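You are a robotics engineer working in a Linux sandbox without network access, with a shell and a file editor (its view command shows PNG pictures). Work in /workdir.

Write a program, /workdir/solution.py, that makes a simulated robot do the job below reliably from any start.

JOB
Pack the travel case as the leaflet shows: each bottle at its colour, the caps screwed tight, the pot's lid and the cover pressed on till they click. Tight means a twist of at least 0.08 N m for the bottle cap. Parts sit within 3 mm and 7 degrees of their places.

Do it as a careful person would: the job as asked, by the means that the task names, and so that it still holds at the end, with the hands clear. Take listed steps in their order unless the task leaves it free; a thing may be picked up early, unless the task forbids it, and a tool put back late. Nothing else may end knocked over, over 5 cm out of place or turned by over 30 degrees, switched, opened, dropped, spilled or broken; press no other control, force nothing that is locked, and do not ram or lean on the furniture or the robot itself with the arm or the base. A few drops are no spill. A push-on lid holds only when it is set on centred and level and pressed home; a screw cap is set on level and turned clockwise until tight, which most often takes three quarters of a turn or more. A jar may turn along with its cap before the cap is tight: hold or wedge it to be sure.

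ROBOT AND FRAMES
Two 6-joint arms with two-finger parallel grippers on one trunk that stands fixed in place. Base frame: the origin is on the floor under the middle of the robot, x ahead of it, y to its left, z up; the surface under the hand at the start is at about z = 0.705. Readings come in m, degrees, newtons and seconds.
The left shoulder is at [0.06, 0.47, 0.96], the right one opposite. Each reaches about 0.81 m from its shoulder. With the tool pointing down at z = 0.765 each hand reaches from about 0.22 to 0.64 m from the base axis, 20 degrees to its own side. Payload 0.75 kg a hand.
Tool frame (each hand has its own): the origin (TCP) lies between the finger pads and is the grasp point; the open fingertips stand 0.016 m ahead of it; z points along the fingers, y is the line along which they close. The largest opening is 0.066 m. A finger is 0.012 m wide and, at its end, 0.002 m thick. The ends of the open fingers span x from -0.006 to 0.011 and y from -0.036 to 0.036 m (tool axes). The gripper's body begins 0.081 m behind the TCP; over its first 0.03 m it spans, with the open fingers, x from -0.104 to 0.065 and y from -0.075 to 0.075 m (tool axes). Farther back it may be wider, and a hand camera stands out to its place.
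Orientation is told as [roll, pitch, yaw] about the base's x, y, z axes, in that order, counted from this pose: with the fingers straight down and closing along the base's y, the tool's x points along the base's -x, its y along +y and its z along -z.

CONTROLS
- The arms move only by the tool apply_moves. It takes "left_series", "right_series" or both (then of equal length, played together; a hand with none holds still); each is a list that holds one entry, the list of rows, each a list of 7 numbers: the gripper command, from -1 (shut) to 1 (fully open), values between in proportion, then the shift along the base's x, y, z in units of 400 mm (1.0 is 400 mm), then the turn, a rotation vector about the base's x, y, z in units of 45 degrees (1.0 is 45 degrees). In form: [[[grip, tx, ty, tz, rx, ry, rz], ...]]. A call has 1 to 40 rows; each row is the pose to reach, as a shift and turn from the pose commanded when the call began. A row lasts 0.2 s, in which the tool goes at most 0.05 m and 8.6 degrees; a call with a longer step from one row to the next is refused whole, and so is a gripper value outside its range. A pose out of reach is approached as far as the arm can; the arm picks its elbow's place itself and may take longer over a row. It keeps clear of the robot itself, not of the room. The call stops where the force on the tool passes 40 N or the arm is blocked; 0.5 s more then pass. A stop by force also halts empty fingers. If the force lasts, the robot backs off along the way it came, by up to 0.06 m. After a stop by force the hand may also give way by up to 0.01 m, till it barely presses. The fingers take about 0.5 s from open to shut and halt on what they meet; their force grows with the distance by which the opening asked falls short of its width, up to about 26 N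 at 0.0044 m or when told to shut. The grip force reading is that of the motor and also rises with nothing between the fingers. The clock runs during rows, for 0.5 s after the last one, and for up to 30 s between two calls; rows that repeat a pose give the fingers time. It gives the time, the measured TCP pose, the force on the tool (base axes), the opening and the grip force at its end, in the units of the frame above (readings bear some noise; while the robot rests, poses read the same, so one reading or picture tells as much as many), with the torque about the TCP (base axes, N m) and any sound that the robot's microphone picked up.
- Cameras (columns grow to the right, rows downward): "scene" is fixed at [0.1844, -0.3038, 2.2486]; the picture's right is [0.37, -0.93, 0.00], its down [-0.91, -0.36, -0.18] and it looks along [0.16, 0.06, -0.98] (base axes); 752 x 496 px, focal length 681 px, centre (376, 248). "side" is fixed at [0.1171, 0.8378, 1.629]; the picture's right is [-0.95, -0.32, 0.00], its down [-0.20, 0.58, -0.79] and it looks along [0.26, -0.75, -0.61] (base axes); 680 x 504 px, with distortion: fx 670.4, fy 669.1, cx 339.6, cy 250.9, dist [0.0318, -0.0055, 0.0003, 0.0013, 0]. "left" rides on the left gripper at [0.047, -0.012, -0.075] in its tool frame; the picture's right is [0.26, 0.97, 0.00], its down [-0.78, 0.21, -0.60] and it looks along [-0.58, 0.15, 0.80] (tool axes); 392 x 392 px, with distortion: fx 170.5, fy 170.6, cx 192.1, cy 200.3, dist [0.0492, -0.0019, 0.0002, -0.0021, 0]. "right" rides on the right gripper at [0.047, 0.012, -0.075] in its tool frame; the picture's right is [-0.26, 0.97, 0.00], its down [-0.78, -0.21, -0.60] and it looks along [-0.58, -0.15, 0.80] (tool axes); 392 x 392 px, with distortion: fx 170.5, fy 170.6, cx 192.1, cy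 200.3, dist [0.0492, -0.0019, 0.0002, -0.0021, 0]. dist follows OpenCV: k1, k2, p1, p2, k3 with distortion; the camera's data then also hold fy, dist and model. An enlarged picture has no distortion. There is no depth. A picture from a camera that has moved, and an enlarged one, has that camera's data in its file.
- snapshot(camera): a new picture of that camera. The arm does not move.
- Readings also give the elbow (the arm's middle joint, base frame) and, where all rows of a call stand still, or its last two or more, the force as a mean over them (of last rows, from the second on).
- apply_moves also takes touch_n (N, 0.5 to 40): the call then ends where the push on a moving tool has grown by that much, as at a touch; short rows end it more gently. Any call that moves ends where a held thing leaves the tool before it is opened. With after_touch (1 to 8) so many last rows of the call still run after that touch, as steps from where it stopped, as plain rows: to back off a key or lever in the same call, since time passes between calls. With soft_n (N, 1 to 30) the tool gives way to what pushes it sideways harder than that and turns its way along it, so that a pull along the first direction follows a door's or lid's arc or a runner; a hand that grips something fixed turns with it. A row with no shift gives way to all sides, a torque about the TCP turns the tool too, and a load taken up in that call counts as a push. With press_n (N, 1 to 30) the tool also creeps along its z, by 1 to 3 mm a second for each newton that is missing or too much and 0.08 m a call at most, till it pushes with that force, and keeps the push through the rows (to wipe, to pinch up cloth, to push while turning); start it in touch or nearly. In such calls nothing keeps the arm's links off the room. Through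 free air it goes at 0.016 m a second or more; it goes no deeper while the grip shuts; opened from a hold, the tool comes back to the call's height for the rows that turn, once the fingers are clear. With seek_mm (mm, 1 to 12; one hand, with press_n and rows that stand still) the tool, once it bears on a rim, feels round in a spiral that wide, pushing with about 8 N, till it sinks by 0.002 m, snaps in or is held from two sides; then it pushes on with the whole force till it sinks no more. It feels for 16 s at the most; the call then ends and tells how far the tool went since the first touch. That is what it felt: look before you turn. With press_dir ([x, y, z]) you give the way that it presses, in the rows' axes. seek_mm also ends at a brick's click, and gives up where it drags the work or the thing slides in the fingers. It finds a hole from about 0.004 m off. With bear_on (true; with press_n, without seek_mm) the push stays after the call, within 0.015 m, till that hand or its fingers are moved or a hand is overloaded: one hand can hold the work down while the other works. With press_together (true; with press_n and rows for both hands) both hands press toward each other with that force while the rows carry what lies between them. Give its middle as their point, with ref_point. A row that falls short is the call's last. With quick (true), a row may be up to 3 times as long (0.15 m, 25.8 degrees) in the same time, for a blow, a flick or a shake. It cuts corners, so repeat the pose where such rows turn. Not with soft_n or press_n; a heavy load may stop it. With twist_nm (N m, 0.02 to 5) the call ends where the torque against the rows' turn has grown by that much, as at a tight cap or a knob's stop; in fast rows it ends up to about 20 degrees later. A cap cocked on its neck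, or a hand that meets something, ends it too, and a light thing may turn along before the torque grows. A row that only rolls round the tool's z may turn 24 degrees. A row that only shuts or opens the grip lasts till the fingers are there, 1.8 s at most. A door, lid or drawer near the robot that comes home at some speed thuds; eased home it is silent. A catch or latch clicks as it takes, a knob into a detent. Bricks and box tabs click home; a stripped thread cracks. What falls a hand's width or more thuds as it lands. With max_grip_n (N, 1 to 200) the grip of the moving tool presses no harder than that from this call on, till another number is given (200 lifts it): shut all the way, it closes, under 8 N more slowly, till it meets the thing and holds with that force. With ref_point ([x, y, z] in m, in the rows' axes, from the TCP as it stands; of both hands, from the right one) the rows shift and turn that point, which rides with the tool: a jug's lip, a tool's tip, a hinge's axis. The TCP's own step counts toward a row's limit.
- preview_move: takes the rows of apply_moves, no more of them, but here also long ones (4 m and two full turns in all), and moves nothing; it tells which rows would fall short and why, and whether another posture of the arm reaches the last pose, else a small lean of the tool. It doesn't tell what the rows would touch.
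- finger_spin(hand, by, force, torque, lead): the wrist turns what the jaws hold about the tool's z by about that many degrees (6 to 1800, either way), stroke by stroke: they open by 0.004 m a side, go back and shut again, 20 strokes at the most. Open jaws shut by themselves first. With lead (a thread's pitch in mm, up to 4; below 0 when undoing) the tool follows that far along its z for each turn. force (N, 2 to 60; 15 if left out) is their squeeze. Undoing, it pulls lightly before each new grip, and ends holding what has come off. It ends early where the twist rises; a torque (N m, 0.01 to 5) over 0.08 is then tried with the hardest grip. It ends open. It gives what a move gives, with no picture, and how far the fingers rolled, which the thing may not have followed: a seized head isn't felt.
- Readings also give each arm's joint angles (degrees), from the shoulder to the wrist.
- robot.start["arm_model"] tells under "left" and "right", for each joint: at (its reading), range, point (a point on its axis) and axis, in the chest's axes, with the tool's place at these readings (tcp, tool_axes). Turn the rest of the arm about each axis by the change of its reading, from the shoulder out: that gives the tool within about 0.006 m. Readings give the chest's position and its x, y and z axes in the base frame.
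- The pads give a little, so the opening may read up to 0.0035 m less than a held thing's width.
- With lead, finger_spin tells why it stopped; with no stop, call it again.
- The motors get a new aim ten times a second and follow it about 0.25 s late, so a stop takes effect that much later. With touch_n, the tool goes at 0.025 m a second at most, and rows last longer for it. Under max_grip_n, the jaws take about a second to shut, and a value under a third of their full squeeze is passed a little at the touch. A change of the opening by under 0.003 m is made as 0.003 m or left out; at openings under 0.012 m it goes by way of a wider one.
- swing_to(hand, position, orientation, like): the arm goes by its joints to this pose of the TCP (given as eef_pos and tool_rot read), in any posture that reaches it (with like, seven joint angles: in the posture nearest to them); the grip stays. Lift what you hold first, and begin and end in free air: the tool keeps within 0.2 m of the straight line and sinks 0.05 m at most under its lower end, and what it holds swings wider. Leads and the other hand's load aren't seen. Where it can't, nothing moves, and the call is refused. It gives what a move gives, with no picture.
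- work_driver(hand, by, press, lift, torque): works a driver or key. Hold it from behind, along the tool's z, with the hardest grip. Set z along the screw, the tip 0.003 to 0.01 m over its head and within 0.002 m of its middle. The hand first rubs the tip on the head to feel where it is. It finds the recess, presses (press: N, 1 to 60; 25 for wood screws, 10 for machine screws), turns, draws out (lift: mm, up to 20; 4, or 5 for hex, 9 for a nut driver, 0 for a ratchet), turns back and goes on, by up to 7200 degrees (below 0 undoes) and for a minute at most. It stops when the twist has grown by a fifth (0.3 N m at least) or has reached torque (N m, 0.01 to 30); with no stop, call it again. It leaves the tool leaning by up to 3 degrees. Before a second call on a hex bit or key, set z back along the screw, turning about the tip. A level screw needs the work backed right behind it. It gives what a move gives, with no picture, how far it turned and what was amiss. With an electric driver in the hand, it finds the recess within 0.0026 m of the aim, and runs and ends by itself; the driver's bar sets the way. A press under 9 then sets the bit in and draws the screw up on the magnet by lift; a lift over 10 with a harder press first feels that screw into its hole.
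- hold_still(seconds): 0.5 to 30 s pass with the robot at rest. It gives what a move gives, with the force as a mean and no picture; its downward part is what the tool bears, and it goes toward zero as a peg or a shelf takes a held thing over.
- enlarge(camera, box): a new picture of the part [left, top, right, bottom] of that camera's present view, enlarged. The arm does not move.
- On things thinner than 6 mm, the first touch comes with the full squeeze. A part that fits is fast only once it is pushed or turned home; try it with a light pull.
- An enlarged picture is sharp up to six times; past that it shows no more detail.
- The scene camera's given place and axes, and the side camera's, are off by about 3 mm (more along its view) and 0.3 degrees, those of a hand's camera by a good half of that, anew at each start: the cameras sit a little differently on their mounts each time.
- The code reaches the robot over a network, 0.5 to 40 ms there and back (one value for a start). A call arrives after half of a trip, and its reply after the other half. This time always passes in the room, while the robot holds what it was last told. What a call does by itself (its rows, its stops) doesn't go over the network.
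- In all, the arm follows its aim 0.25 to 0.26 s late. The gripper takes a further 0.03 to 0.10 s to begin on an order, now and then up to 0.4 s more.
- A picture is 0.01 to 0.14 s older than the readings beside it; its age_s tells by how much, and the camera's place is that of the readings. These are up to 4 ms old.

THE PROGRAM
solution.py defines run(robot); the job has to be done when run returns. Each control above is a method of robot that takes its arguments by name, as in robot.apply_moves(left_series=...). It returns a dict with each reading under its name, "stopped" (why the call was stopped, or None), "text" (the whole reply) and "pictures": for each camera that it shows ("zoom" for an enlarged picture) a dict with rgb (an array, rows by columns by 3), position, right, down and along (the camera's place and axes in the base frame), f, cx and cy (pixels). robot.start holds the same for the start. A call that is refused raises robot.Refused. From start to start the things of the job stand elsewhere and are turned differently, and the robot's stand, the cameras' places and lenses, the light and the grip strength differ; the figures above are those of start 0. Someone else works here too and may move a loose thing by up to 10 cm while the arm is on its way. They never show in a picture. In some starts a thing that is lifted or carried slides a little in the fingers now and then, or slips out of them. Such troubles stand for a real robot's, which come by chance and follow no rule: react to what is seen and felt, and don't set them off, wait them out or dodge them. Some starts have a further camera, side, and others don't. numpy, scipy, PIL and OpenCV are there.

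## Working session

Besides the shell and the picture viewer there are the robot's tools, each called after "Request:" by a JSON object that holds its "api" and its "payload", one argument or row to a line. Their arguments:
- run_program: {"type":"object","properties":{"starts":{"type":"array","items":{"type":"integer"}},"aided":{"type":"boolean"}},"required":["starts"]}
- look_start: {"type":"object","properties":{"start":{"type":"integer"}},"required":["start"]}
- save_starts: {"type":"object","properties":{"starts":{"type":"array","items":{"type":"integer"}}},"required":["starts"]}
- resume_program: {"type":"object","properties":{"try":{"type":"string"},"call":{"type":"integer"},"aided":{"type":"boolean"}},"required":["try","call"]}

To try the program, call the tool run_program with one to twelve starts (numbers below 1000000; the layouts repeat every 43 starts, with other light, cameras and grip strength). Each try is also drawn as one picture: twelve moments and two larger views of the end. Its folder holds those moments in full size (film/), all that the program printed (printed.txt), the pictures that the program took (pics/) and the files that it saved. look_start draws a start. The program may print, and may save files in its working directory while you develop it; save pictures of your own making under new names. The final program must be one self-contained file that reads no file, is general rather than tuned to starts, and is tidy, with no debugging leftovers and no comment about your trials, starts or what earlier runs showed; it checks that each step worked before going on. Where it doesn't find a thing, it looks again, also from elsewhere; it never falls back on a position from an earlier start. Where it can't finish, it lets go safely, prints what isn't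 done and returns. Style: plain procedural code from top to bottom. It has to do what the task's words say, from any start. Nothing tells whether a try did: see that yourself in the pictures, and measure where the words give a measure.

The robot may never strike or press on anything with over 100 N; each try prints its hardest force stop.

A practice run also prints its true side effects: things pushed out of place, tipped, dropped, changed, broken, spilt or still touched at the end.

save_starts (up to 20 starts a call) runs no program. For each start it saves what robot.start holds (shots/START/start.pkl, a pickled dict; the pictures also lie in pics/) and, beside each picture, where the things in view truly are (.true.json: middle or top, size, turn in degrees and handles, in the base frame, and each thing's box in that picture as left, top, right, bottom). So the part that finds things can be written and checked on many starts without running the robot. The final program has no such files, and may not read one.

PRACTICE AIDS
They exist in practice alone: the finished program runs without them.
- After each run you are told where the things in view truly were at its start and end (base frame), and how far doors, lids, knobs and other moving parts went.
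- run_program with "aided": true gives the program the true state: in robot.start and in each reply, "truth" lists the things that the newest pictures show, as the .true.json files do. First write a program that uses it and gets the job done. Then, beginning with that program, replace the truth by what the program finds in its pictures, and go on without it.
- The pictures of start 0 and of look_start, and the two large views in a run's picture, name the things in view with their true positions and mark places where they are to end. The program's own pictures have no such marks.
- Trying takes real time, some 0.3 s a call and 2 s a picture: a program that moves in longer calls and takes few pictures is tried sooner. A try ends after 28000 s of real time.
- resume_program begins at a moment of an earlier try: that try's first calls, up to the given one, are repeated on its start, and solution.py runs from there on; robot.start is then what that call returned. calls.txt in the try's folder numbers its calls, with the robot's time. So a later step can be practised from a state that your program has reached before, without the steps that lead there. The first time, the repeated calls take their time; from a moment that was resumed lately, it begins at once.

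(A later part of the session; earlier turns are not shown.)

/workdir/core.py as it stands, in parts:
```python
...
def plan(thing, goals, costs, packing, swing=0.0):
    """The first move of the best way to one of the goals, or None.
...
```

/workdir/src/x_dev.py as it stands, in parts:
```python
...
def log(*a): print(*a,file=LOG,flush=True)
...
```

```bash
cd /workdir; for s in 69 70 66 47 62 59; do echo "== $s"; grep -c . runs/034_start$s/log.txt; grep -n -E "TROUBLE|HALT|SLID|put back" runs/034_start$s/log.txt | cut -c1-200; tail -5 runs/034_start$s/printed.txt; done
```

```text
== 69
886
108:SLID [0.4 0.  0.8] [ 0.4  0.7 -0.1] 0.98
134:TROUBLE the pink bottle is not where it was
152:SLID [-3.  -0.1  0.4] [ 0.4 -9.3 -0.1] 0.99
165:SLID [ 2.3 -0.1 -0.5] [0.9 9.2 0.1] 0.96
361:TROUBLE the pink bottle does not go into its place
Setback: the pink bottle is not where it was
Setback: the pink bottle does not go into its place
The case is packed.
Unsure: the pink cap is screwed down, but its twist was not felt
== 70
717
98:SLID [-1.4 -0.  -1.1] [ -0.4 -10.2  -0. ] 0.86
224:TROUBLE the pink bottle does not go into its place
468:SLID [ 1.7 -0.  -7. ] [ 0.  -3.5  0. ] 0.97
527:SLID [-0.6 -0.  -5. ] [-0.2 -1.4  0. ] 1.00
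546:SLID [ 1.6  0.1 -7.9] [ 0.5 -2.4 -0. ] 1.00
620:SLID [-5.8 -0.6  6.8] [2.8 8.3 0.2] 0.86
Setback: the pink bottle does not go into its place
The case is packed.
Unsure: the green cap is screwed down, but its twist was not felt
== 66
773
190:SLID [4.4 0.4 1.5] [-1.6 -0.1  0.3] 1.00
306:SLID [-0.6  0.1 -5. ] [-0.2 -0.1 -0.1] 1.00
316:SLID [ 2.4 -0.  -9.5] [-0.2  0.4 -0. ] 1.00
407:SLID [-0.1 -0.1 -5.6] [-0.5  3.4 -0.1] 1.00
417:SLID [ 3.6  0.  -6.7] [0.2 1.  0. ] 1.00
495:SLID [-0.5 -0.1 -4.9] [0.6 4.6 0. ] 1.00
505:SLID [ 0.5 -0.  -8.9] [-0.  -0.5  0. ] 1.00
515:SLID [ 2.7  0.1 -8.9] [ 0.6 -0.8 -0. ] 1.00
584:SLID [-2.  -0.2 -1.5] [ 1.2 20.3 -0.1] 0.57
587:TROUBLE out of reach of the right arm
589:SLID [1.  0.2 2.8] [ -0.9 -20.4   0.2] 0.85
696:TROUBLE the cover lies otherwise than planned
709:SLID [-9.5  0.3 14.1] [-2.9  0.4  1.5] 0.97
712:HALT 4 [ 24.   40.7  53.2  30.4  74.1 -80. ] [ 24.   43.8  53.5  30.2  73.6 -80.4] ['stopped in row 4 (right hand): the held thing left the tool; the commanded pose is now the measured one']
713:TROUBLE the right arm was stopped on its way
Setback: out of reach of the right arm
Setback: the cover lies otherwise than planned
Setback: the right arm was stopped on its way
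The case is packed.
== 47
637
276:SLID [ 1.3 -0.  -5.2] [-0.1 -2.3 -0. ] 1.00
452:HALT 29 [ 33.   41.6  76.6   5.   62.5 126.2] [ 33.8   9.3 115.4   4.   57.6   3.2] ['heard: thud', 'stopped in row 7 (right hand): the held thing left the tool; the commanded pose is now the meas
453:TROUBLE the right arm was stopped on its way
593:TROUBLE the fingers met something on their way to the cover
Setback: the right arm was stopped on its way
Setback: the fingers met something on their way to the cover
The case is packed.
== 62
895
263:SLID [-6.6 -0.   7.3] [ 0.5 -1.5  0.1] 1.00
384:SLID [-0.3  0.  -5.8] [-0.1 -0.1 -0. ] 1.00
389:TROUBLE the cap is not in the fingers as it should be
390:  put back: the cap is not in the fingers as it should be
481:SLID [ 0.8  0.  -4.6] [0.2 1.4 0. ] 1.00
540:SLID [ 0.1 -0.  -6.4] [ 0.2 -1.5  0. ] 1.00
563:TROUBLE no way was found to the next thing
615:SLID [-1.  -0.2  0.6] [ 1.3  5.4 -0.1] 0.94
Setback: the cap is not in the fingers as it should be
Setback: no way was found to the next thing
The case is packed.
== 59
632
168:TROUBLE the bottle is not in the fingers as it should be
170:SLID [-8.1  0.2 23.7] [-1.6 -0.5 -0.1] 1.00
283:SLID [-0.5  0.1 -6. ] [0.3 3.5 0. ] 1.00
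378:TROUBLE the cap is not in the fingers as it should be
Setback: the bottle is not in the fingers as it should be
Setback: the cap is not in the fingers as it should be
The case is packed.
Unsure: the pink cap is screwed down, but its twist was not felt
Unsure: the yellow cap is screwed down, but its twist was not felt
```

```bash
cd /workdir; sed -n 96,200p runs/034_start69/log.txt | cut -c1-170 | sed 's/  */ /g' | grep -v " low"; echo; sed -n 85,130p runs/034_start70/log.txt | cut -c1-170| sed 's/  */ /g' | grep -v " low"
```

```text
 [5]
 guess lid 0.63 0.56 [ 229.7 -360.9 727. ] -0.41
 guess lid 0.61 0.18 [ 238.2 -364.5 730. ] 0.0
 guess lid 0.51 0.89 [ 234.8 -365.9 717.5] 1.0
PLAN cap 13.9 [('r', 7, 44, -8), ('r', 0, 36, -9)] 491 0.0
FLIP pink cap right
look pink cap [-0.9 -0.5 -0.8] [-1.7 -0.1 -0.4] 0.88
 [6]
 at t177 z21.2 [-0.3 -0.3 -1. ] [ 0. 0.1 -0. ] Fz2 Mz-0.11 w42.7 
 shut t178 z20.7 [-0.1 0.2 -0.5] [ 0.1 0. -0.1] Fz5 Mz-0.09 w24.0 
 lifted t180 z46.0 [-1.2 -0.7 -0.9] [-0.4 -0.3 -0.3] Fz-6 Mz0.12 w24.0 
held cap [0.7 0. 1.7] [-0.4 4.1 0.1] 0.70
SLID [0.4 0. 0.8] [ 0.4 0.7 -0.1] 0.98
 [7]
held cap [ 0.2 -0. 1.2] [-0.3 3.9 0.1] 0.81
 [8]
 open t196 z18.7 [-0.1 0.6 -0.9] [ 0.3 -0.1 0.2] Fz-7 Mz-0.05 w32.9 
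FLIPPED pink cap
 survey lid 0.47 [-0.1 -0.1 -0.1]
 hollow cap 0.80 2.44
 survey pink cap 1.00 [-3.9 -0.4 -0. ]
SURVEY ['lid']
 [9]
 guess lid 0.64 0.24 [ 234.7 -359.9 730. ] 0.0
 guess lid 0.62 0.25 [ 237.4 -365.3 730.2] -0.18
 guess lid 0.52 0.90 [ 234.8 -365.9 717.5] 1.0
STATE round 166
PLAN bottle 7.1 [('l', 17, 36, -9)] 6 0.0
MOVE pink bottle left True 0.032 t211
look pink bottle [0. 0. 0.] [0. 0. 0.] 0.00
 [10]
 guess bottle 0.41 0.09 [446.6 156.4 720.5] -0.0
 guess bottle 0.28 0.04 [446.5 124.7 720.7] 0.0
searched pink bottle None
TROUBLE the pink bottle is not where it was
 survey lid 0.43 [-0.1 -0.1 -0.1]
 hollow cap -0.80 2.45
SURVEY ['pink bottle', 'lid']
 [11]
 guess bottle 0.61 0.79 [468.3 173.3 721.1] 0.0
 guess lid 0.65 0.23 [ 235. -359.6 730. ] 0.0
 guess lid 0.62 0.25 [ 237.5 -365.2 730.2] -0.18
 guess lid 0.52 0.87 [ 234.8 -365.8 717.5] 1.0
STATE round 181
PLAN bottle 4.6 [('r', 13, 36, -13)] 2 0.0
MOVE yellow bottle right True 0.032 t229
look yellow bottle [ 0.6 -2.4 -1.2] [-0. -0. 0.] 1.00
 [12]
 at t253 z54.3 [-0.3 1.6 1.5] [ 0.3 -0.1 0.1] Fz1 Mz-0.02 w49.9 
 shut t254 z54.6 [-0. 1.7 1.3] [ 0.5 -0.1 0.1] Fz1 Mz0.02 w30.5 
 lifted t256 z79.0 [0.9 1.4 1.8] [ 0.4 -0.5 -0.2] Fz-6 Mz0.03 w30.5 
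held bottle [-0.7 -0. 0.2] [ 0.9 -0.5 0. ] 0.75
SLID [-3. -0.1 0.4] [ 0.4 -9.3 -0.1] 0.99
 [13]
held bottle [ 0.5 0. -0.6] [ 0.5 -0.1 0. ] 0.76
 [14]
look case [ 1.4 -1.4 -0.3] [-0. -0. -0.1] 0.85
 [15]
 offer t267 z90.7 [-0.3 0.1 0.3] [-0.1 0. -0.3] Fz2 Mz0.07 w30.5 
held bottle [ 0.1 -0. -0.2] [-0.1 0.2 -0. ] 0.74
SLID [ 2.3 -0.1 -0.5] [0.9 9.2 0.1] 0.96
 [16]
HEIGHT yellow bottle [0. 0. 0.] 0.0 22.7 [-2.1 -8.8]
held bottle [ 0.1 0. -0.1] [-0.1 0. -0. ] 0.97
 [17]
look case [-0.1 -0.3 -0.3] [-0. -0. -0.] 0.94
 [18]
 offer t279 z89.8 [-0. -0.2 0.3] [-0. -0.1 -0.2] Fz0 Mz-0.01 w30.5 
held bottle [ 0. -0. -0.1] [ 0.1 -0.1 -0. ] 0.97
 [19]
HEIGHT yellow bottle [0. 0. 0.] 0.0 -0.6 [ 0.1 -1.3]
STATE inserted yellow bottle 237
 open t295 z61.5 [-0.7 -0.8 -1.1] [-0.2 0.2 0.1] Fz-3 Mz0.07 w39.6 
look case [-0.4 -0.6 0.6] [-0. -0. 0.2] 0.76
 [20]
look yellow bottle [-0.5 1.2 0.2] [-0. -0. 0.] 0.85
 [21]
 survey lid 0.47 [-0. -0.2 -0.1]
 hollow cap -0.80 2.45
SURVEY ['lid']
 [22]
 guess lid 0.64 0.20 [ 238. -364.7 730. ] 0.0
 guess lid 0.63 0.22 [ 238.2 -364.6 730. ] 0.0
 guess lid 0.53 0.87 [ 234.8 -365.8 717.5] 1.0
STATE round 252
PLAN bottle 4.0 [('r', 12, 36, -17)] 2 0.0
MOVE green bottle right True 0.032 t308

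SURVEY []
 [5]
STATE round 114
PLAN bottle 4.5 [('l', 13, 38, 5)] 2 0.0
MOVE pink bottle left True 0.032 t141
look pink bottle [-0.7 1.3 1.4] [ 0. 0. -0.] 1.00
 [6]
 at t159 z60.0 [-2.2 -0.3 -1.5] [0.1 0.1 0.3] Fz-4 Mz0.05 w50.2 
 shut t160 z60.7 [-2.7 -0.4 -2.2] [0.1 0.2 0.3] Fz-0 Mz0.04 w30.8 
 lifted t161 z81.0 [-1.6 -0.1 2.4] [ 0.2 -0.1 0.1] Fz-6 Mz0.07 w30.8 
held bottle [-0.1 0. 0. ] [-2. -0.1 -0.1] 0.77
 [7]
held bottle [-0.3 -0.1 -0.2] [2.7 0.1 0.1] 0.70
SLID [-1.4 -0. -1.1] [ -0.4 -10.2 -0. ] 0.86
 [8]
look case [1.1 0.1 0.6] [-0. 0. -0.] 0.85
 [9]
 offer t169 z92.7 [-0. -0.1 0.5] [-0. 0.3 0.2] Fz2 Mz-0.09 w30.8 
held bottle [-0. 0. 0.] [0.1 0. 0. ] 0.89
 [10]
HEIGHT pink bottle [0. 0. 0.] 0.0 22.0 [-0. 0.1]
held bottle [-0. -0. 0.] [-0.2 0. -0. ] 0.89
 [11]
look case [-0.5 0.4 0.4] [ 0. -0. -0.] 0.83
 [12]
 offer t186 z93.7 [-0.7 0.2 -0. ] [ 0. -0. 0.1] Fz1 Mz0.15 w30.8 
held bottle [ 0.1 0. -0.1] [0.2 0. 0.1] 0.96
 [13]
HEIGHT pink bottle [0. 0. 0.] 0.0 21.5 [0.7 0.5]
 offer t195 z93.3 [ 0.2 -0.1 0.3] [-0.2 -0.1 0.1] Fz-6 Mz0.03 w30.8 
held bottle [0. 0. 0.] [0. 0. 0.] 0.92
```

```bash
cd /workdir; cat ov.py; cat tru.py; python3 ov.py 034:70 4 400 7 8 10 13; sed -n 130,230p runs/034_start70/log.txt | cut -c1-170| sed 's/  */ /g' | grep -E "HEIGHT|held|SLID|TROUBLE"
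```

```text
import sys,glob,cv2,numpy as np
# ov.py RUN:START cols size numbers-or-globs
r,s=sys.argv[1].split(':'); run=f'runs/{int(r):03d}_start{s}'
n=int(sys.argv[2]); size=int(sys.argv[3]); fs=[]
for pat in sys.argv[4:]:
    if ':' in pat: r,s=pat.split(':'); run=f'runs/{int(r):03d}_start{s}'; continue
    fs+=sorted(glob.glob(f'{run}/d{int(pat):03d}_*' if pat.isdigit() else f'{run}/{pat}'))
ims=[]
for f in fs:
    im=cv2.imread(f); k=size/max(im.shape[:2]); im=cv2.resize(im,None,fx=k,fy=k,interpolation=cv2.INTER_AREA); c=np.zeros((size,size,3),np.uint8); c[:im.shape[0],:im.shape[1]]=im; ims.append(c)
ims+=[ims[0]*0]*(-len(ims)%n)
cv2.imwrite('tmp/a.png',np.vstack([np.hstack(ims[i:i+n]) for i in range(0,len(ims),n)])); print(len(fs))
import json,pickle,glob,sys,numpy as np
from dv import *
run=sys.argv[1]; key=sys.argv[2]
for n in map(int,sys.argv[3:]):
    f=glob.glob(f'runs/{run}/v{n:03d}_*')[0]; v,th,_=pickle.load(open(f,'rb')); T=json.load(open(f'runs/{run}/t{n:03d}.json'))
    s=' '.join('%s y%.0f t%s'%(np.array(t['centre'])*1e3,t['yaw'],t['tilt']) for t in T if key in t['name'])
    print(f.split('/')[-1][:-4],s,'| est',*['%s %s %s'%(t.kind,(middle(t)*1e3).round(1),t.R[:,2]) for t in th if t.colour in key or t.kind in key])
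4
held bottle [0. 0. 0.] [0. 0. 0.] 0.92
HEIGHT pink bottle [ 1.3 0. -0. ] 0.0 21.7 [0.9 0. ]
held bottle [ 0. 0. -0.] [-0. 0. 0.] 0.93
HEIGHT pink bottle [ 0. 1.3 -0. ] 0.0 21.4 [0.2 0.9]
held bottle [0. 0. 0.] [0. 0. 0.] 0.92
HEIGHT pink bottle [-1.3 -0. 0. ] 0.0 21.5 [0.2 0.4]
held bottle [0. 0. 0.] [-0. 0. 0.] 0.96
HEIGHT pink bottle [-0. -1.3 0. ] 0.0 26.9 [ 0.1 -0.7]
held bottle [0. 0. 0.] [0.1 0. 0. ] 0.90
held bottle [ 0.1 0. -0.2] [0.2 0. 0. ] 0.98
HEIGHT pink bottle [ 2.6 0. -0. ] 0.0 21.5 [3.3 0.1]
held bottle [ 0. 0. -0.] [-0.1 0.1 0. ] 0.95
HEIGHT pink bottle [ 1.6 2. -0. ] 0.0 21.5 [1.3 2.3]
held bottle [0. 0. 0.] [-0. 0.1 0. ] 0.95
HEIGHT pink bottle [-0.6 2.5 0. ] 0.0 20.5 [-0.3 3.3]
held bottle [ 0. 0. -0.] [-0. 0. 0.] 0.95
HEIGHT pink bottle [-2.3 1.1 0. ] 0.0 23.5 [-2.5 1.6]
held bottle [-0. 0. -0.] [-0. 0. 0.] 0.97
HEIGHT pink bottle [-2.3 -1.1 0. ] 0.0 21.7 [-0.8 -0.7]
held bottle [-0. 0. 0.] [-0. 0. 0.] 0.97
HEIGHT pink bottle [-0.6 -2.5 -0. ] 0.0 21.8 [-0.1 -2.2]
held bottle [ 0. 0. -0.] [-0. 0. 0.] 0.97
HEIGHT pink bottle [ 1.6 -2. -0. ] 0.0 21.7 [ 1.7 -2.1]
TROUBLE the pink bottle does not go into its place
held bottle [-0. 0. 0.] [ 0.1 -0. 0. ] 1.00
```

View /workdir/tmp/a.png

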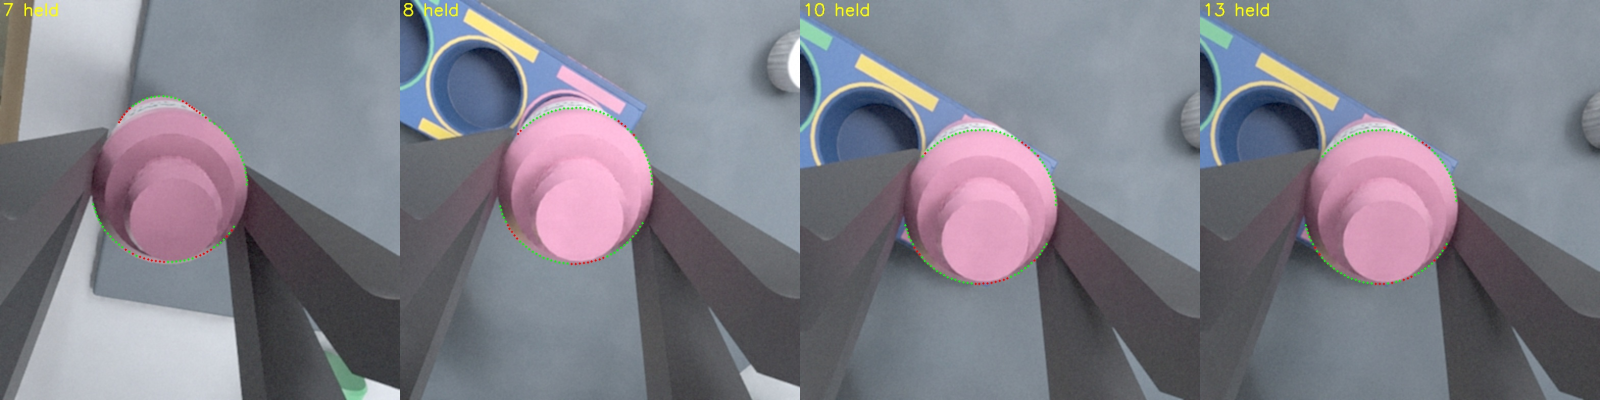

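```bash
cd /workdir; python3 ov.py 034:70 4 400 6 034:69 12 13 16 034:59 'd00[6-9]*' 
```

```text
8
```

View /workdir/tmp/a.png

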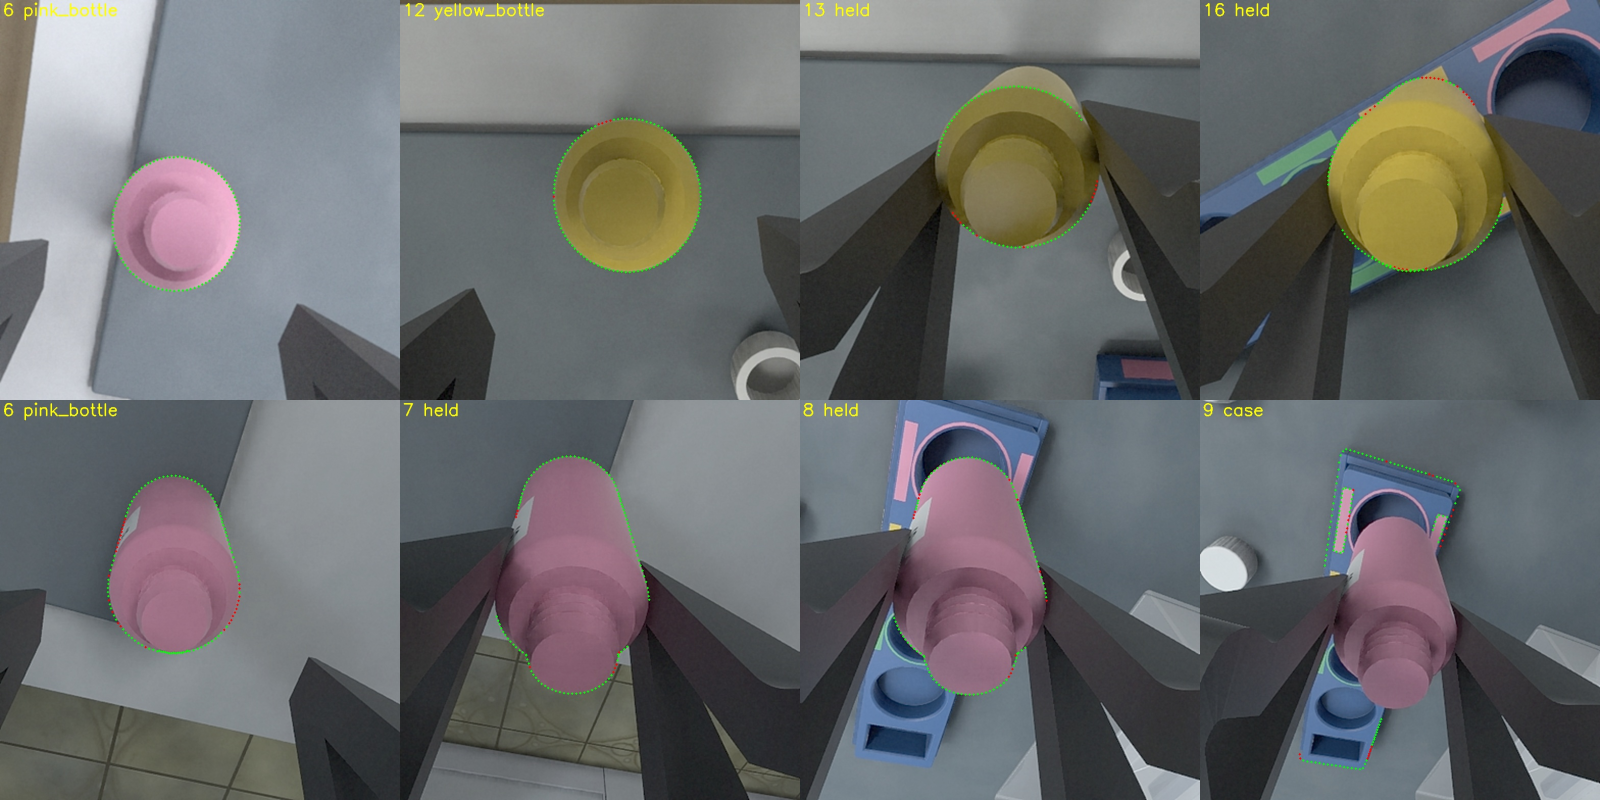

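```bash
cd /workdir; cat > tmp/leanstat.py <<'E'
import glob,re,collections,sys
L=sorted({s*a for a in (0, 15, 22, 30, 37, 45, 52, 60, 75, 90, 105, 120, 135) for s in (1,-1)})
st=collections.defaultdict(list)
for f in sorted(glob.glob('runs/03[0-9]_*/log.txt')+glob.glob('runs/02[6-9]_*/log.txt')):
    lines=open(f).read().split('\n'); cur=None
    for i,l in enumerate(lines):
        m=re.match(r"PLAN (\w+) \S+ \[\('.', (\d+)",l)
        if m: plan=(m.group(1),int(m.group(2)))
        if l.startswith('MOVE'):
            cur=None
            if 'True' in l and plan[0] in('bottle','pot','lid','soap'): cur=[f[5:-8],0,0,[]]; st[plan[0],L[plan[1]%25]].append(cur)
        if cur and l.startswith('HEIGHT'): cur[1]+=1
        if cur and l.startswith('SLID'): cur[2]+=1
        if cur and l.startswith('held'): cur[3].append(float(l.split()[-1]))
for k in sorted(st):
    v=[c for c in st[k] if c[1]]
    if v: print(k,len(v),'offers',[c[1] for c in v if c[1]>1],'slid',sum(c[2]>0 for c in v),'share %.2f'%(sum(c[3][0] for c in v)/len(v)))
E
python3 tmp/leanstat.py; sed -n 225,275p runs/034_start69/log.txt | cut -c1-170| sed 's/  */ /g' | grep -v -E " low|guess"
```

```text
('bottle', -45) 1 offers [] slid 0 share 0.72
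('bottle', -30) 2 offers [] slid 1 share 0.74
('bottle', -22) 3 offers [3] slid 0 share 0.87
('bottle', -15) 6 offers [] slid 0 share 0.89
('bottle', 0) 28 offers [2] slid 1 share 0.88
('bottle', 15) 28 offers [2, 13] slid 5 share 0.88
('bottle', 22) 7 offers [2] slid 1 share 0.93
('bottle', 30) 11 offers [2, 12, 2] slid 1 share 0.95
('bottle', 37) 18 offers [6, 13, 2, 2, 3, 4, 13] slid 3 share 0.86
('bottle', 45) 7 offers [2, 4] slid 0 share 0.85
('lid', 0) 22 offers [2, 2] slid 6 share 0.88
('lid', 15) 4 offers [] slid 1 share 0.89
('lid', 22) 3 offers [] slid 0 share 1.00
('lid', 37) 3 offers [] slid 0 share 0.92
('lid', 45) 1 offers [3] slid 1 share 0.80
('pot', -22) 1 offers [13] slid 0 share 0.96
('pot', -15) 1 offers [7] slid 0 share 0.98
('pot', 0) 25 offers [13, 13, 2] slid 0 share 0.97
('pot', 15) 8 offers [] slid 0 share 0.96
('pot', 22) 2 offers [13] slid 1 share 0.74
('soap', -22) 1 offers [] slid 0 share 1.00
('soap', -15) 2 offers [] slid 0 share 1.00
('soap', 0) 23 offers [2] slid 0 share 0.98
('soap', 15) 3 offers [4, 7] slid 2 share 0.73
('soap', 22) 2 offers [5] slid 1 share 1.00
('soap', 37) 2 offers [13, 9] slid 2 share 0.94
STATE inserted green bottle 289
 open t356 z66.6 [ 0.9 0.9 -2.5] [0.3 0. 0. ] Fz-3 Mz0.01 w39.4 
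look case [ 0.3 -0.1 0.2] [-0. 0. 0.] 0.76
 [28]
look green bottle [-0.3 0.5 -0.2] [-0. -0. 0.] 0.82
 [29]
 survey lid 0.47 [-0.1 -0.2 -0.1]
 hollow cap -0.80 2.44
SURVEY ['lid']
 [30]
STATE round 304
PLAN bottle 6.1 [('l', 16, 36, -9)] 4 0.0
MOVE pink bottle left True 0.032 t370
look pink bottle [-3.5 -1. -1.4] [ 0. -0. -0.2] 0.83
 [31]
 at t388 z16.2 [ 1.6 -0.2 0.7] [ 0.2 -0.1 0.3] Fz1 Mz-0.15 w49.9 
 shut t390 z16.0 [ 1.1 -0.4 0.8] [ 0.2 -0.1 0.2] Fz4 Mz0.18 w30.2 
 lifted t391 z40.8 [0.3 0. 1.1] [ 0.2 -0.2 -0. ] Fz-8 Mz0.20 w30.2 
held bottle [-0.8 0.1 1. ] [-1.7 2. -0.2] 0.77
 [32]
held bottle [0.2 0.1 0.2] [-0.1 0.5 -0. ] 1.00
 [33]
look case [-2.4 1.4 -0.8] [-0. -0. -0.2] 0.78
 [34]
 offer t412 z90.1 [-0.2 0.2 0.5] [-0.1 -0.1 0.1] Fz2 Mz-0.08 w30.2 
held bottle [-0.1 0. 0.1] [ 0.2 -0.3 0.1] 0.98
 [35]
HEIGHT pink bottle [0. 0. 0.] 0.0 20.4 [ 0.8 -1.2]
held bottle [0. 0. 0.] [-0.2 0.2 -0. ] 0.99
 [36]
look case [-0.1 -0.1 -0.2] [-0. -0. -0.] 0.78
 [37]
 offer t428 z89.7 [-0. -0.3 0.8] [-0.1 0.2 0.1] Fz2 Mz-0.08 w30.2 
held bottle [ 0. 0. -0.] [-0.2 -0.1 -0. ] 1.00
 [38]
HEIGHT pink bottle [0. 0. 0.] 0.0 20.9 [ 1.1 -0.8]
 offer t441 z90.5 [ 0.2 -0.1 0. ] [-0.1 -0.1 0.3] Fz-6 Mz0.08 w30.2 
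```

```bash
cd /workdir; f(){ sed -n $2p runs/034_start$1/log.txt | cut -c1-170| sed 's/  */ /g' | grep -v -E " low"; echo ------; }; f 66 572,596; f 66 680,730; f 47 575,610; f 62 548,580
```

```text
look case [-0.3 -0.6 -0.5] [ 0. -0. -0.2] 0.88
 [118]
look pot [0.3 0.3 0.1] [ 0. -0. 0.] 0.97
 [119]
 offer t1227 z79.5 [-0.1 -0.2 -0.6] [ 0.1 -0.1 0.1] Fz-4 Mz0.00 w37.0 
held lid [ 0. 0. -0.1] [-0. 0.1 0. ] 0.40
SLID [-2. -0.2 -1.5] [ 1.2 20.3 -0.1] 0.57
 [120]
HEIGHT lid [0. 0. 0.] 0.0 4.2 [1.5 0. ]
TROUBLE out of reach of the right arm
held lid [-0.2 -0. 0.1] [ 0.2 0.6 -0. ] 0.60
SLID [1. 0.2 2.8] [ -0.9 -20.4 0.2] 0.85
 [121]
 open t1252 z19.2 [-1. 0.7 -0.3] [ 0. -0.1 -0.1] Fz-6 Mz0.04 w45.9 
SURVEY []
------
look case [ 0.4 -1. 1.3] [ 0. -0. -0.1] 0.80
 [141]
look soap [-0.4 0.5 -0.3] [-0. -0. -0.1] 0.86
 [142]
SURVEY []
 [143]
STATE round 1044
PLAN cover 7.1 [('r', 1, 44, -7)] 8 0.0
MOVE cover right True 0.014 t1420
look cover [ 4.5 -12.4 8.8] [ 1.2 -4.9 -0.3] 0.58
 [144]
 guess cover 0.57 0.52 [ 575.6 -108. 758.7] 1.0
 guess cover 0.57 0.52 [ 575.2 -108.3 759. ] 1.0
 guess cover 0.46 0.18 [545.3 -54.4 738.6] 0.0
 guess cover 0.38 0.20 [615.4 -52.7 739.2] 0.0
searched cover None
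TROUBLE the cover lies otherwise than planned
 survey cover 0.68 [-4.4 -3.2 -8.8]
SURVEY []
 [145]
STATE round 1054
PLAN cover 8.1 [('r', 1, 44, -7)] 6 0.0
MOVE cover right True 0.014 t1440
look cover [3.5 1.4 7.4] [ 0.1 -4.8 -0.2] 0.67
 [146]
 at t1459 z108.7 [-1.8 -0.1 -0.4] [0. 0.3 0.1] Fz1 Mz-0.14 w31.9 
 shut t1461 z108.7 [-1.8 -0.1 -0.4] [ 0. 0.3 -0. ] Fz1 Mz-0.01 w13.4 
 lifted t1462 z127.6 [-0.3 1.9 5.7] [ 0.2 -0.3 0. ] Fz-7 Mz-0.12 w13.4 
held cover [ 0.4 -0. 0.1] [ 1. 0. -0.6] 0.53
SLID [-9.5 0.3 14.1] [-2.9 0.4 1.5] 0.97
 [147]
stands [([7.0, -9.0, -4.0], -4.6), ([7.0, 14.0, -4.0], -5.7)]
HALT 4 [ 24. 40.7 53.2 30.4 74.1 -80. ] [ 24. 43.8 53.5 30.2 73.6 -80.4] ['stopped in row 4 (right hand): the held thing left the tool; the commanded pose is no
TROUBLE the right arm was stopped on its way
 open t1466 z214.1 [-0.1 -0. 0.1] [-0. 0. 0.] Fz1 Mz0.12 w10.1 
SURVEY ['cover']
 [148]
 guess cover 0.74 0.89 [ 559. -161. 758.8] 1.0
 guess cover 0.74 0.90 [ 559. -161. 758.8] 1.0
 guess cover 0.62 0.26 [ 503.7 -161. 739.1] -0.0
 guess cover 0.61 0.16 [ 585.3 -158.6 739. ] 0.0
 guess cover 0.56 0.22 [479. -71.3 759. ] 1.0
 guess cover 0.56 0.25 [478.9 -71.2 759.1] 1.0
 guess cover 0.54 0.36 [ 523.3 -139.9 739. ] -0.0
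 guess cover 0.52 0.16 [416.1 -33.6 739. ] 0.0
 guess cover 1.00 0.22 [441.9 -72.1 777.9] 1.0
STATE round 1092
PLAN cover 6.6 [('r', 2, 44, -7)] 8 0.0
MOVE cover right True 0.014 t1477
look cover [-0.9 0.4 -1.8] [-0. 0. 0.3] 1.00
 [149]
------
 at t1059 z36.1 [-0.5 0.3 0.7] [ 0.2 0.1 -0.1] Fz4 Mz-0.07 w65.9 
 shut t1060 z36.3 [-1.5 0.1 0.4] [0. 0.2 0.1] Fz4 Mz-0.09 w49.3 
 lifted t1062 z60.1 [-0.8 0.2 1.7] [ 0. 0.2 -0. ] Fz-7 Mz0.12 w49.3 
held cover [-0.2 -0. 0.8] [-0. 0.8 0.2] 0.89
 [121]
held cover [-0.1 -0. 0.2] [-0.2 -0.4 -0.1] 0.77
 [122]
 open t1083 z101.5 [-0.5 0. -0.9] [-0.2 -0.1 0.1] Fz-7 Mz0.07 w58.3 
SURVEY []
 [123]
STATE round 814
PLAN cover 4.0 [('r', 3, 46, -14)] 2 0.0
MOVE cover right True 0.014 t1095
look cover [0.3 3.3 1.1] [ 0. -0. 0.2] 0.96
 [124]
TROUBLE the fingers met something on their way to the cover
 survey cover 0.33 [ 1.8 7.7 -2.4]
SURVEY ['cover']
 [125]
 guess cover 0.78 0.93 [ 470.5 -291.6 758.9] 1.0
 guess cover 0.78 0.94 [ 470.6 -291.6 758.9] 1.0
 guess cover 0.60 0.46 [ 494.3 -332.8 739. ] 0.0
 guess cover 0.55 0.43 [ 494.3 -333.3 739. ] 0.0
 guess cover 0.55 0.24 [ 500.6 -207.6 739. ] 0.0
 guess cover 1.00 0.14 [ 461.6 -146.1 778.4] 1.0
STATE round 829
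PLAN cover 4.0 [('r', 3, 46, -14)] 2 0.0
MOVE cover right True 0.014 t1111
look cover [0.2 0.6 1.1] [-0. -0. -0.1] 0.96
 [126]
 at t1123 z101.8 [0.3 0.2 0.7] [ 0. -0.2 0.1] Fz2 Mz-0.02 w32.4 
 shut t1125 z101.0 [0.6 0.8 1.5] [ 0.1 -0.2 0.2] Fz4 Mz0.03 w13.3 
 lifted t1126 z125.2 [0.7 1.4 2.3] [ 0.3 -0.2 0.3] Fz-6 Mz-0.01 w13.3 
------
 t-105/0.00 t1102 z95.6 [0. 0. 0.] [0. 0. 0.] Fz2 Mz-0.05 w23.4 {'stopped': 'stopped in row 7 (right hand): the torque grew by the amount asked; the commanded pose is '}
held cap [-0.3 -0.1 -1.4] [ 0.9 0.4 -0. ] 0.79
 [100]
STROKE 3 16 h-1.7 True
 open t1104 z95.5 [0.1 0. 0.1] [ 0. -0. -0.6] Fz-0 Mz0.01 w32.4 
look pink cap [ 1.1 -0.6 0.2] [-0. 0. -0.] 0.91
 [101]
look case [-1.9 -2.4 0. ] [-0. 0. 0.3] 0.79
 [102]
look pink cap [-0.1 -1.4 -0.4] [-0. 0. 0.] 0.98
 [103]
 survey green cap 0.65 [0. 3.2 0. ]
SURVEY []
 [104]
STATE round 860
TROUBLE no way was found to the next thing
SURVEY ['green cap']
 [105]
 guess cap 0.64 0.41 [639.5 140.7 717.6] 0.0
 guess cap 0.61 0.46 [639.5 148.3 717.6] -0.0
 guess cap 0.61 0.49 [639.2 127.3 717.6] -0.0
 guess cap 0.60 0.46 [639.2 128.3 717.6] 0.0
 guess cap 0.59 0.25 [639.1 116. 714. ] 1.0
 guess cap 0.58 -0.01 [ 478.2 -260.4 723.6] -0.0
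 guess cap 0.58 0.27 [638.5 112.7 714. ] 1.0
 guess cap 0.57 0.27 [638.1 116.8 714. ] 1.0
 guess cap 0.65 0.25 [386.8 393.4 714. ] 1.0
 guess cap 0.63 0.29 [250.8 389.2 714. ] 1.0
 guess cap 0.62 0.14 [651.4 403.3 714. ] 1.0
 guess cap 0.62 0.26 [386.5 391.4 717.7] 0.88
 guess cap 0.61 0.27 [221.5 390.2 714. ] 1.0
 guess cap 0.61 0.25 [221.7 389.4 714. ] 1.0
 guess cap 0.61 0.29 [386.6 394.7 717.6] 0.0
------
```

```bash
cd /workdir; OMP_NUM_THREADS=1 python3 tru.py 034_start66 cover 143 144 145 146 147 148; OMP_NUM_THREADS=1 python3 tru.py 034_start47 cover 123 124 125; python3 ov.py 034:66 4 400 120 144 146 147 034:47 124 034:62 104 105 106;  sed -n 580,625p runs/034_start62/log.txt | cut -c1-170| sed 's/  */ /g' | grep -v -E " low"
```

```text
v143_survey [ 580. -102.  759.] y-89 t0 | est cover [ 575.6 -108.4  758.9] [0. 0. 1.]
v144_cover [ 580. -102.  759.] y-89 t0 | est cover [ 580.1 -120.8  767.8] [-0.09 -0.02  1.  ]
v145_survey [ 580. -102.  759.] y-89 t0 | est cover [ 575.7 -124.   759. ] [-0. -0.  1.]
v146_cover [ 580. -102.  759.] y-89 t0 | est cover [ 579.2 -122.6  766.4] [-0.08 -0.    1.  ]
v147_held [ 582. -104.  778.] y-90 t0 | est cover [ 577.  -109.8  777.8] [-0.02  0.01  1.  ]
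v148_survey [ 564. -154.  759.] y-85 t0 | est
v123_survey [ 497. -294.  759.] y20 t0 | est cover [ 499.7 -302.6  759. ] [0. 0. 1.]
v124_cover [ 497. -294.  759.] y20 t0 | est cover [ 500.  -299.2  760.1] [-0. -0.  1.]
v125_survey [ 468. -285.  759.] y19 t0 | est cover [ 500.  -299.2  760.1] [-0. -0.  1.]
8
 guess cap 0.61 0.29 [386.6 394.7 717.6] 0.0
 guess cap 0.60 0.07 [651.5 402.6 714. ] 1.0
 guess cap 0.61 0.35 [ 250. -116.5 717.6] -0.0
 guess cap 0.55 0.19 [ 229.4 -193.2 717.6] 0.0
 guess cap 0.55 0.16 [ 413.5 -339.9 714.1] 1.0
 guess cap 0.55 0.15 [ 416.9 -343. 717.6] -0.0
 guess cap 0.54 0.39 [ 250.8 -205.4 717.1] -0.09
 guess cap 0.54 0.34 [ 268.5 -140.1 717.7] 0.08
 guess cap 0.53 0.43 [ 272. -297.5 717.6] -0.0
 guess cap 0.53 0.12 [ 374.6 -120.9 723.5] 0.0
 guess cap 0.53 0.08 [ 621.4 -172.9 717.6] -0.0
 guess cap 0.53 0.27 [ 477.5 -159.8 723.6] 0.0
 guess cap 0.51 0.63 [ 584.8 -323. 723.8] 0.31
 guess cap 0.51 0.00 [ 403.9 -341.4 717.6] 0.0
 guess cap 0.50 0.27 [ 481.5 -186.7 723.6] -0.0
 guess cap 0.50 -0.05 [ 633.7 -152.3 717.6] 0.0
 guess cap 0.50 0.54 [ 582.2 -323.2 723.6] 0.0
 guess cap 0.49 0.05 [ 629. -151.5 714. ] 1.0
 guess cap 0.75 0.39 [300.3 103.1 714. ] 1.0
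 guess cap 0.72 0.87 [297.4 104.9 720.3] 0.93
 guess cap 0.67 0.82 [297.4 105.8 717.4] 0.93
 guess cap 0.60 0.40 [297.5 105.8 717.5] -0.13
 guess cap 0.58 0.31 [299.2 103.4 717.6] 0.0
 guess cap 0.54 0.38 [250.2 -7.7 717.4] -0.1
 guess cap 0.53 0.18 [231.2 8.1 714. ] 1.0
 guess cap 0.52 0.45 [226.2 46.1 717.6] 0.0
STATE round 911
PLAN cap 10.8 [('l', 13, 34, -1), ('r', 0, 42, -11)] 322 0.0
MOVE green cap left False 0.025 t1157
look green cap [-2. -0.3 -1.5] [-1.7 -3.3 0.1] 0.90
 [106]
 at t1173 z19.4 [-0.2 0.3 0. ] [-0.2 0. -0. ] Fz1 Mz-0.06 w42.6 
 shut t1174 z19.1 [-0.8 0.2 0.3] [-0.2 0.1 -0.2] Fz2 Mz0.02 w24.0 
 lifted t1176 z43.2 [-0.8 -0.6 1.2] [-0.3 0.1 -0.3] Fz-7 Mz-0.07 w24.0 
held cap [-0.4 -0.1 -0.1] [-0.5 1.1 -0.1] 0.73
SLID [-1. -0.2 0.6] [ 1.3 5.4 -0.1] 0.94
 [107]
held cap [ 0. -0.1 0. ] [ 0.4 -0. 0.1] 0.94
 [108]
 open t1191 z20.5 [0.9 1.2 0.2] [-0.4 -0.4 0.3] Fz-6 Mz-0.02 w33.0 
SURVEY []
 [109]
```

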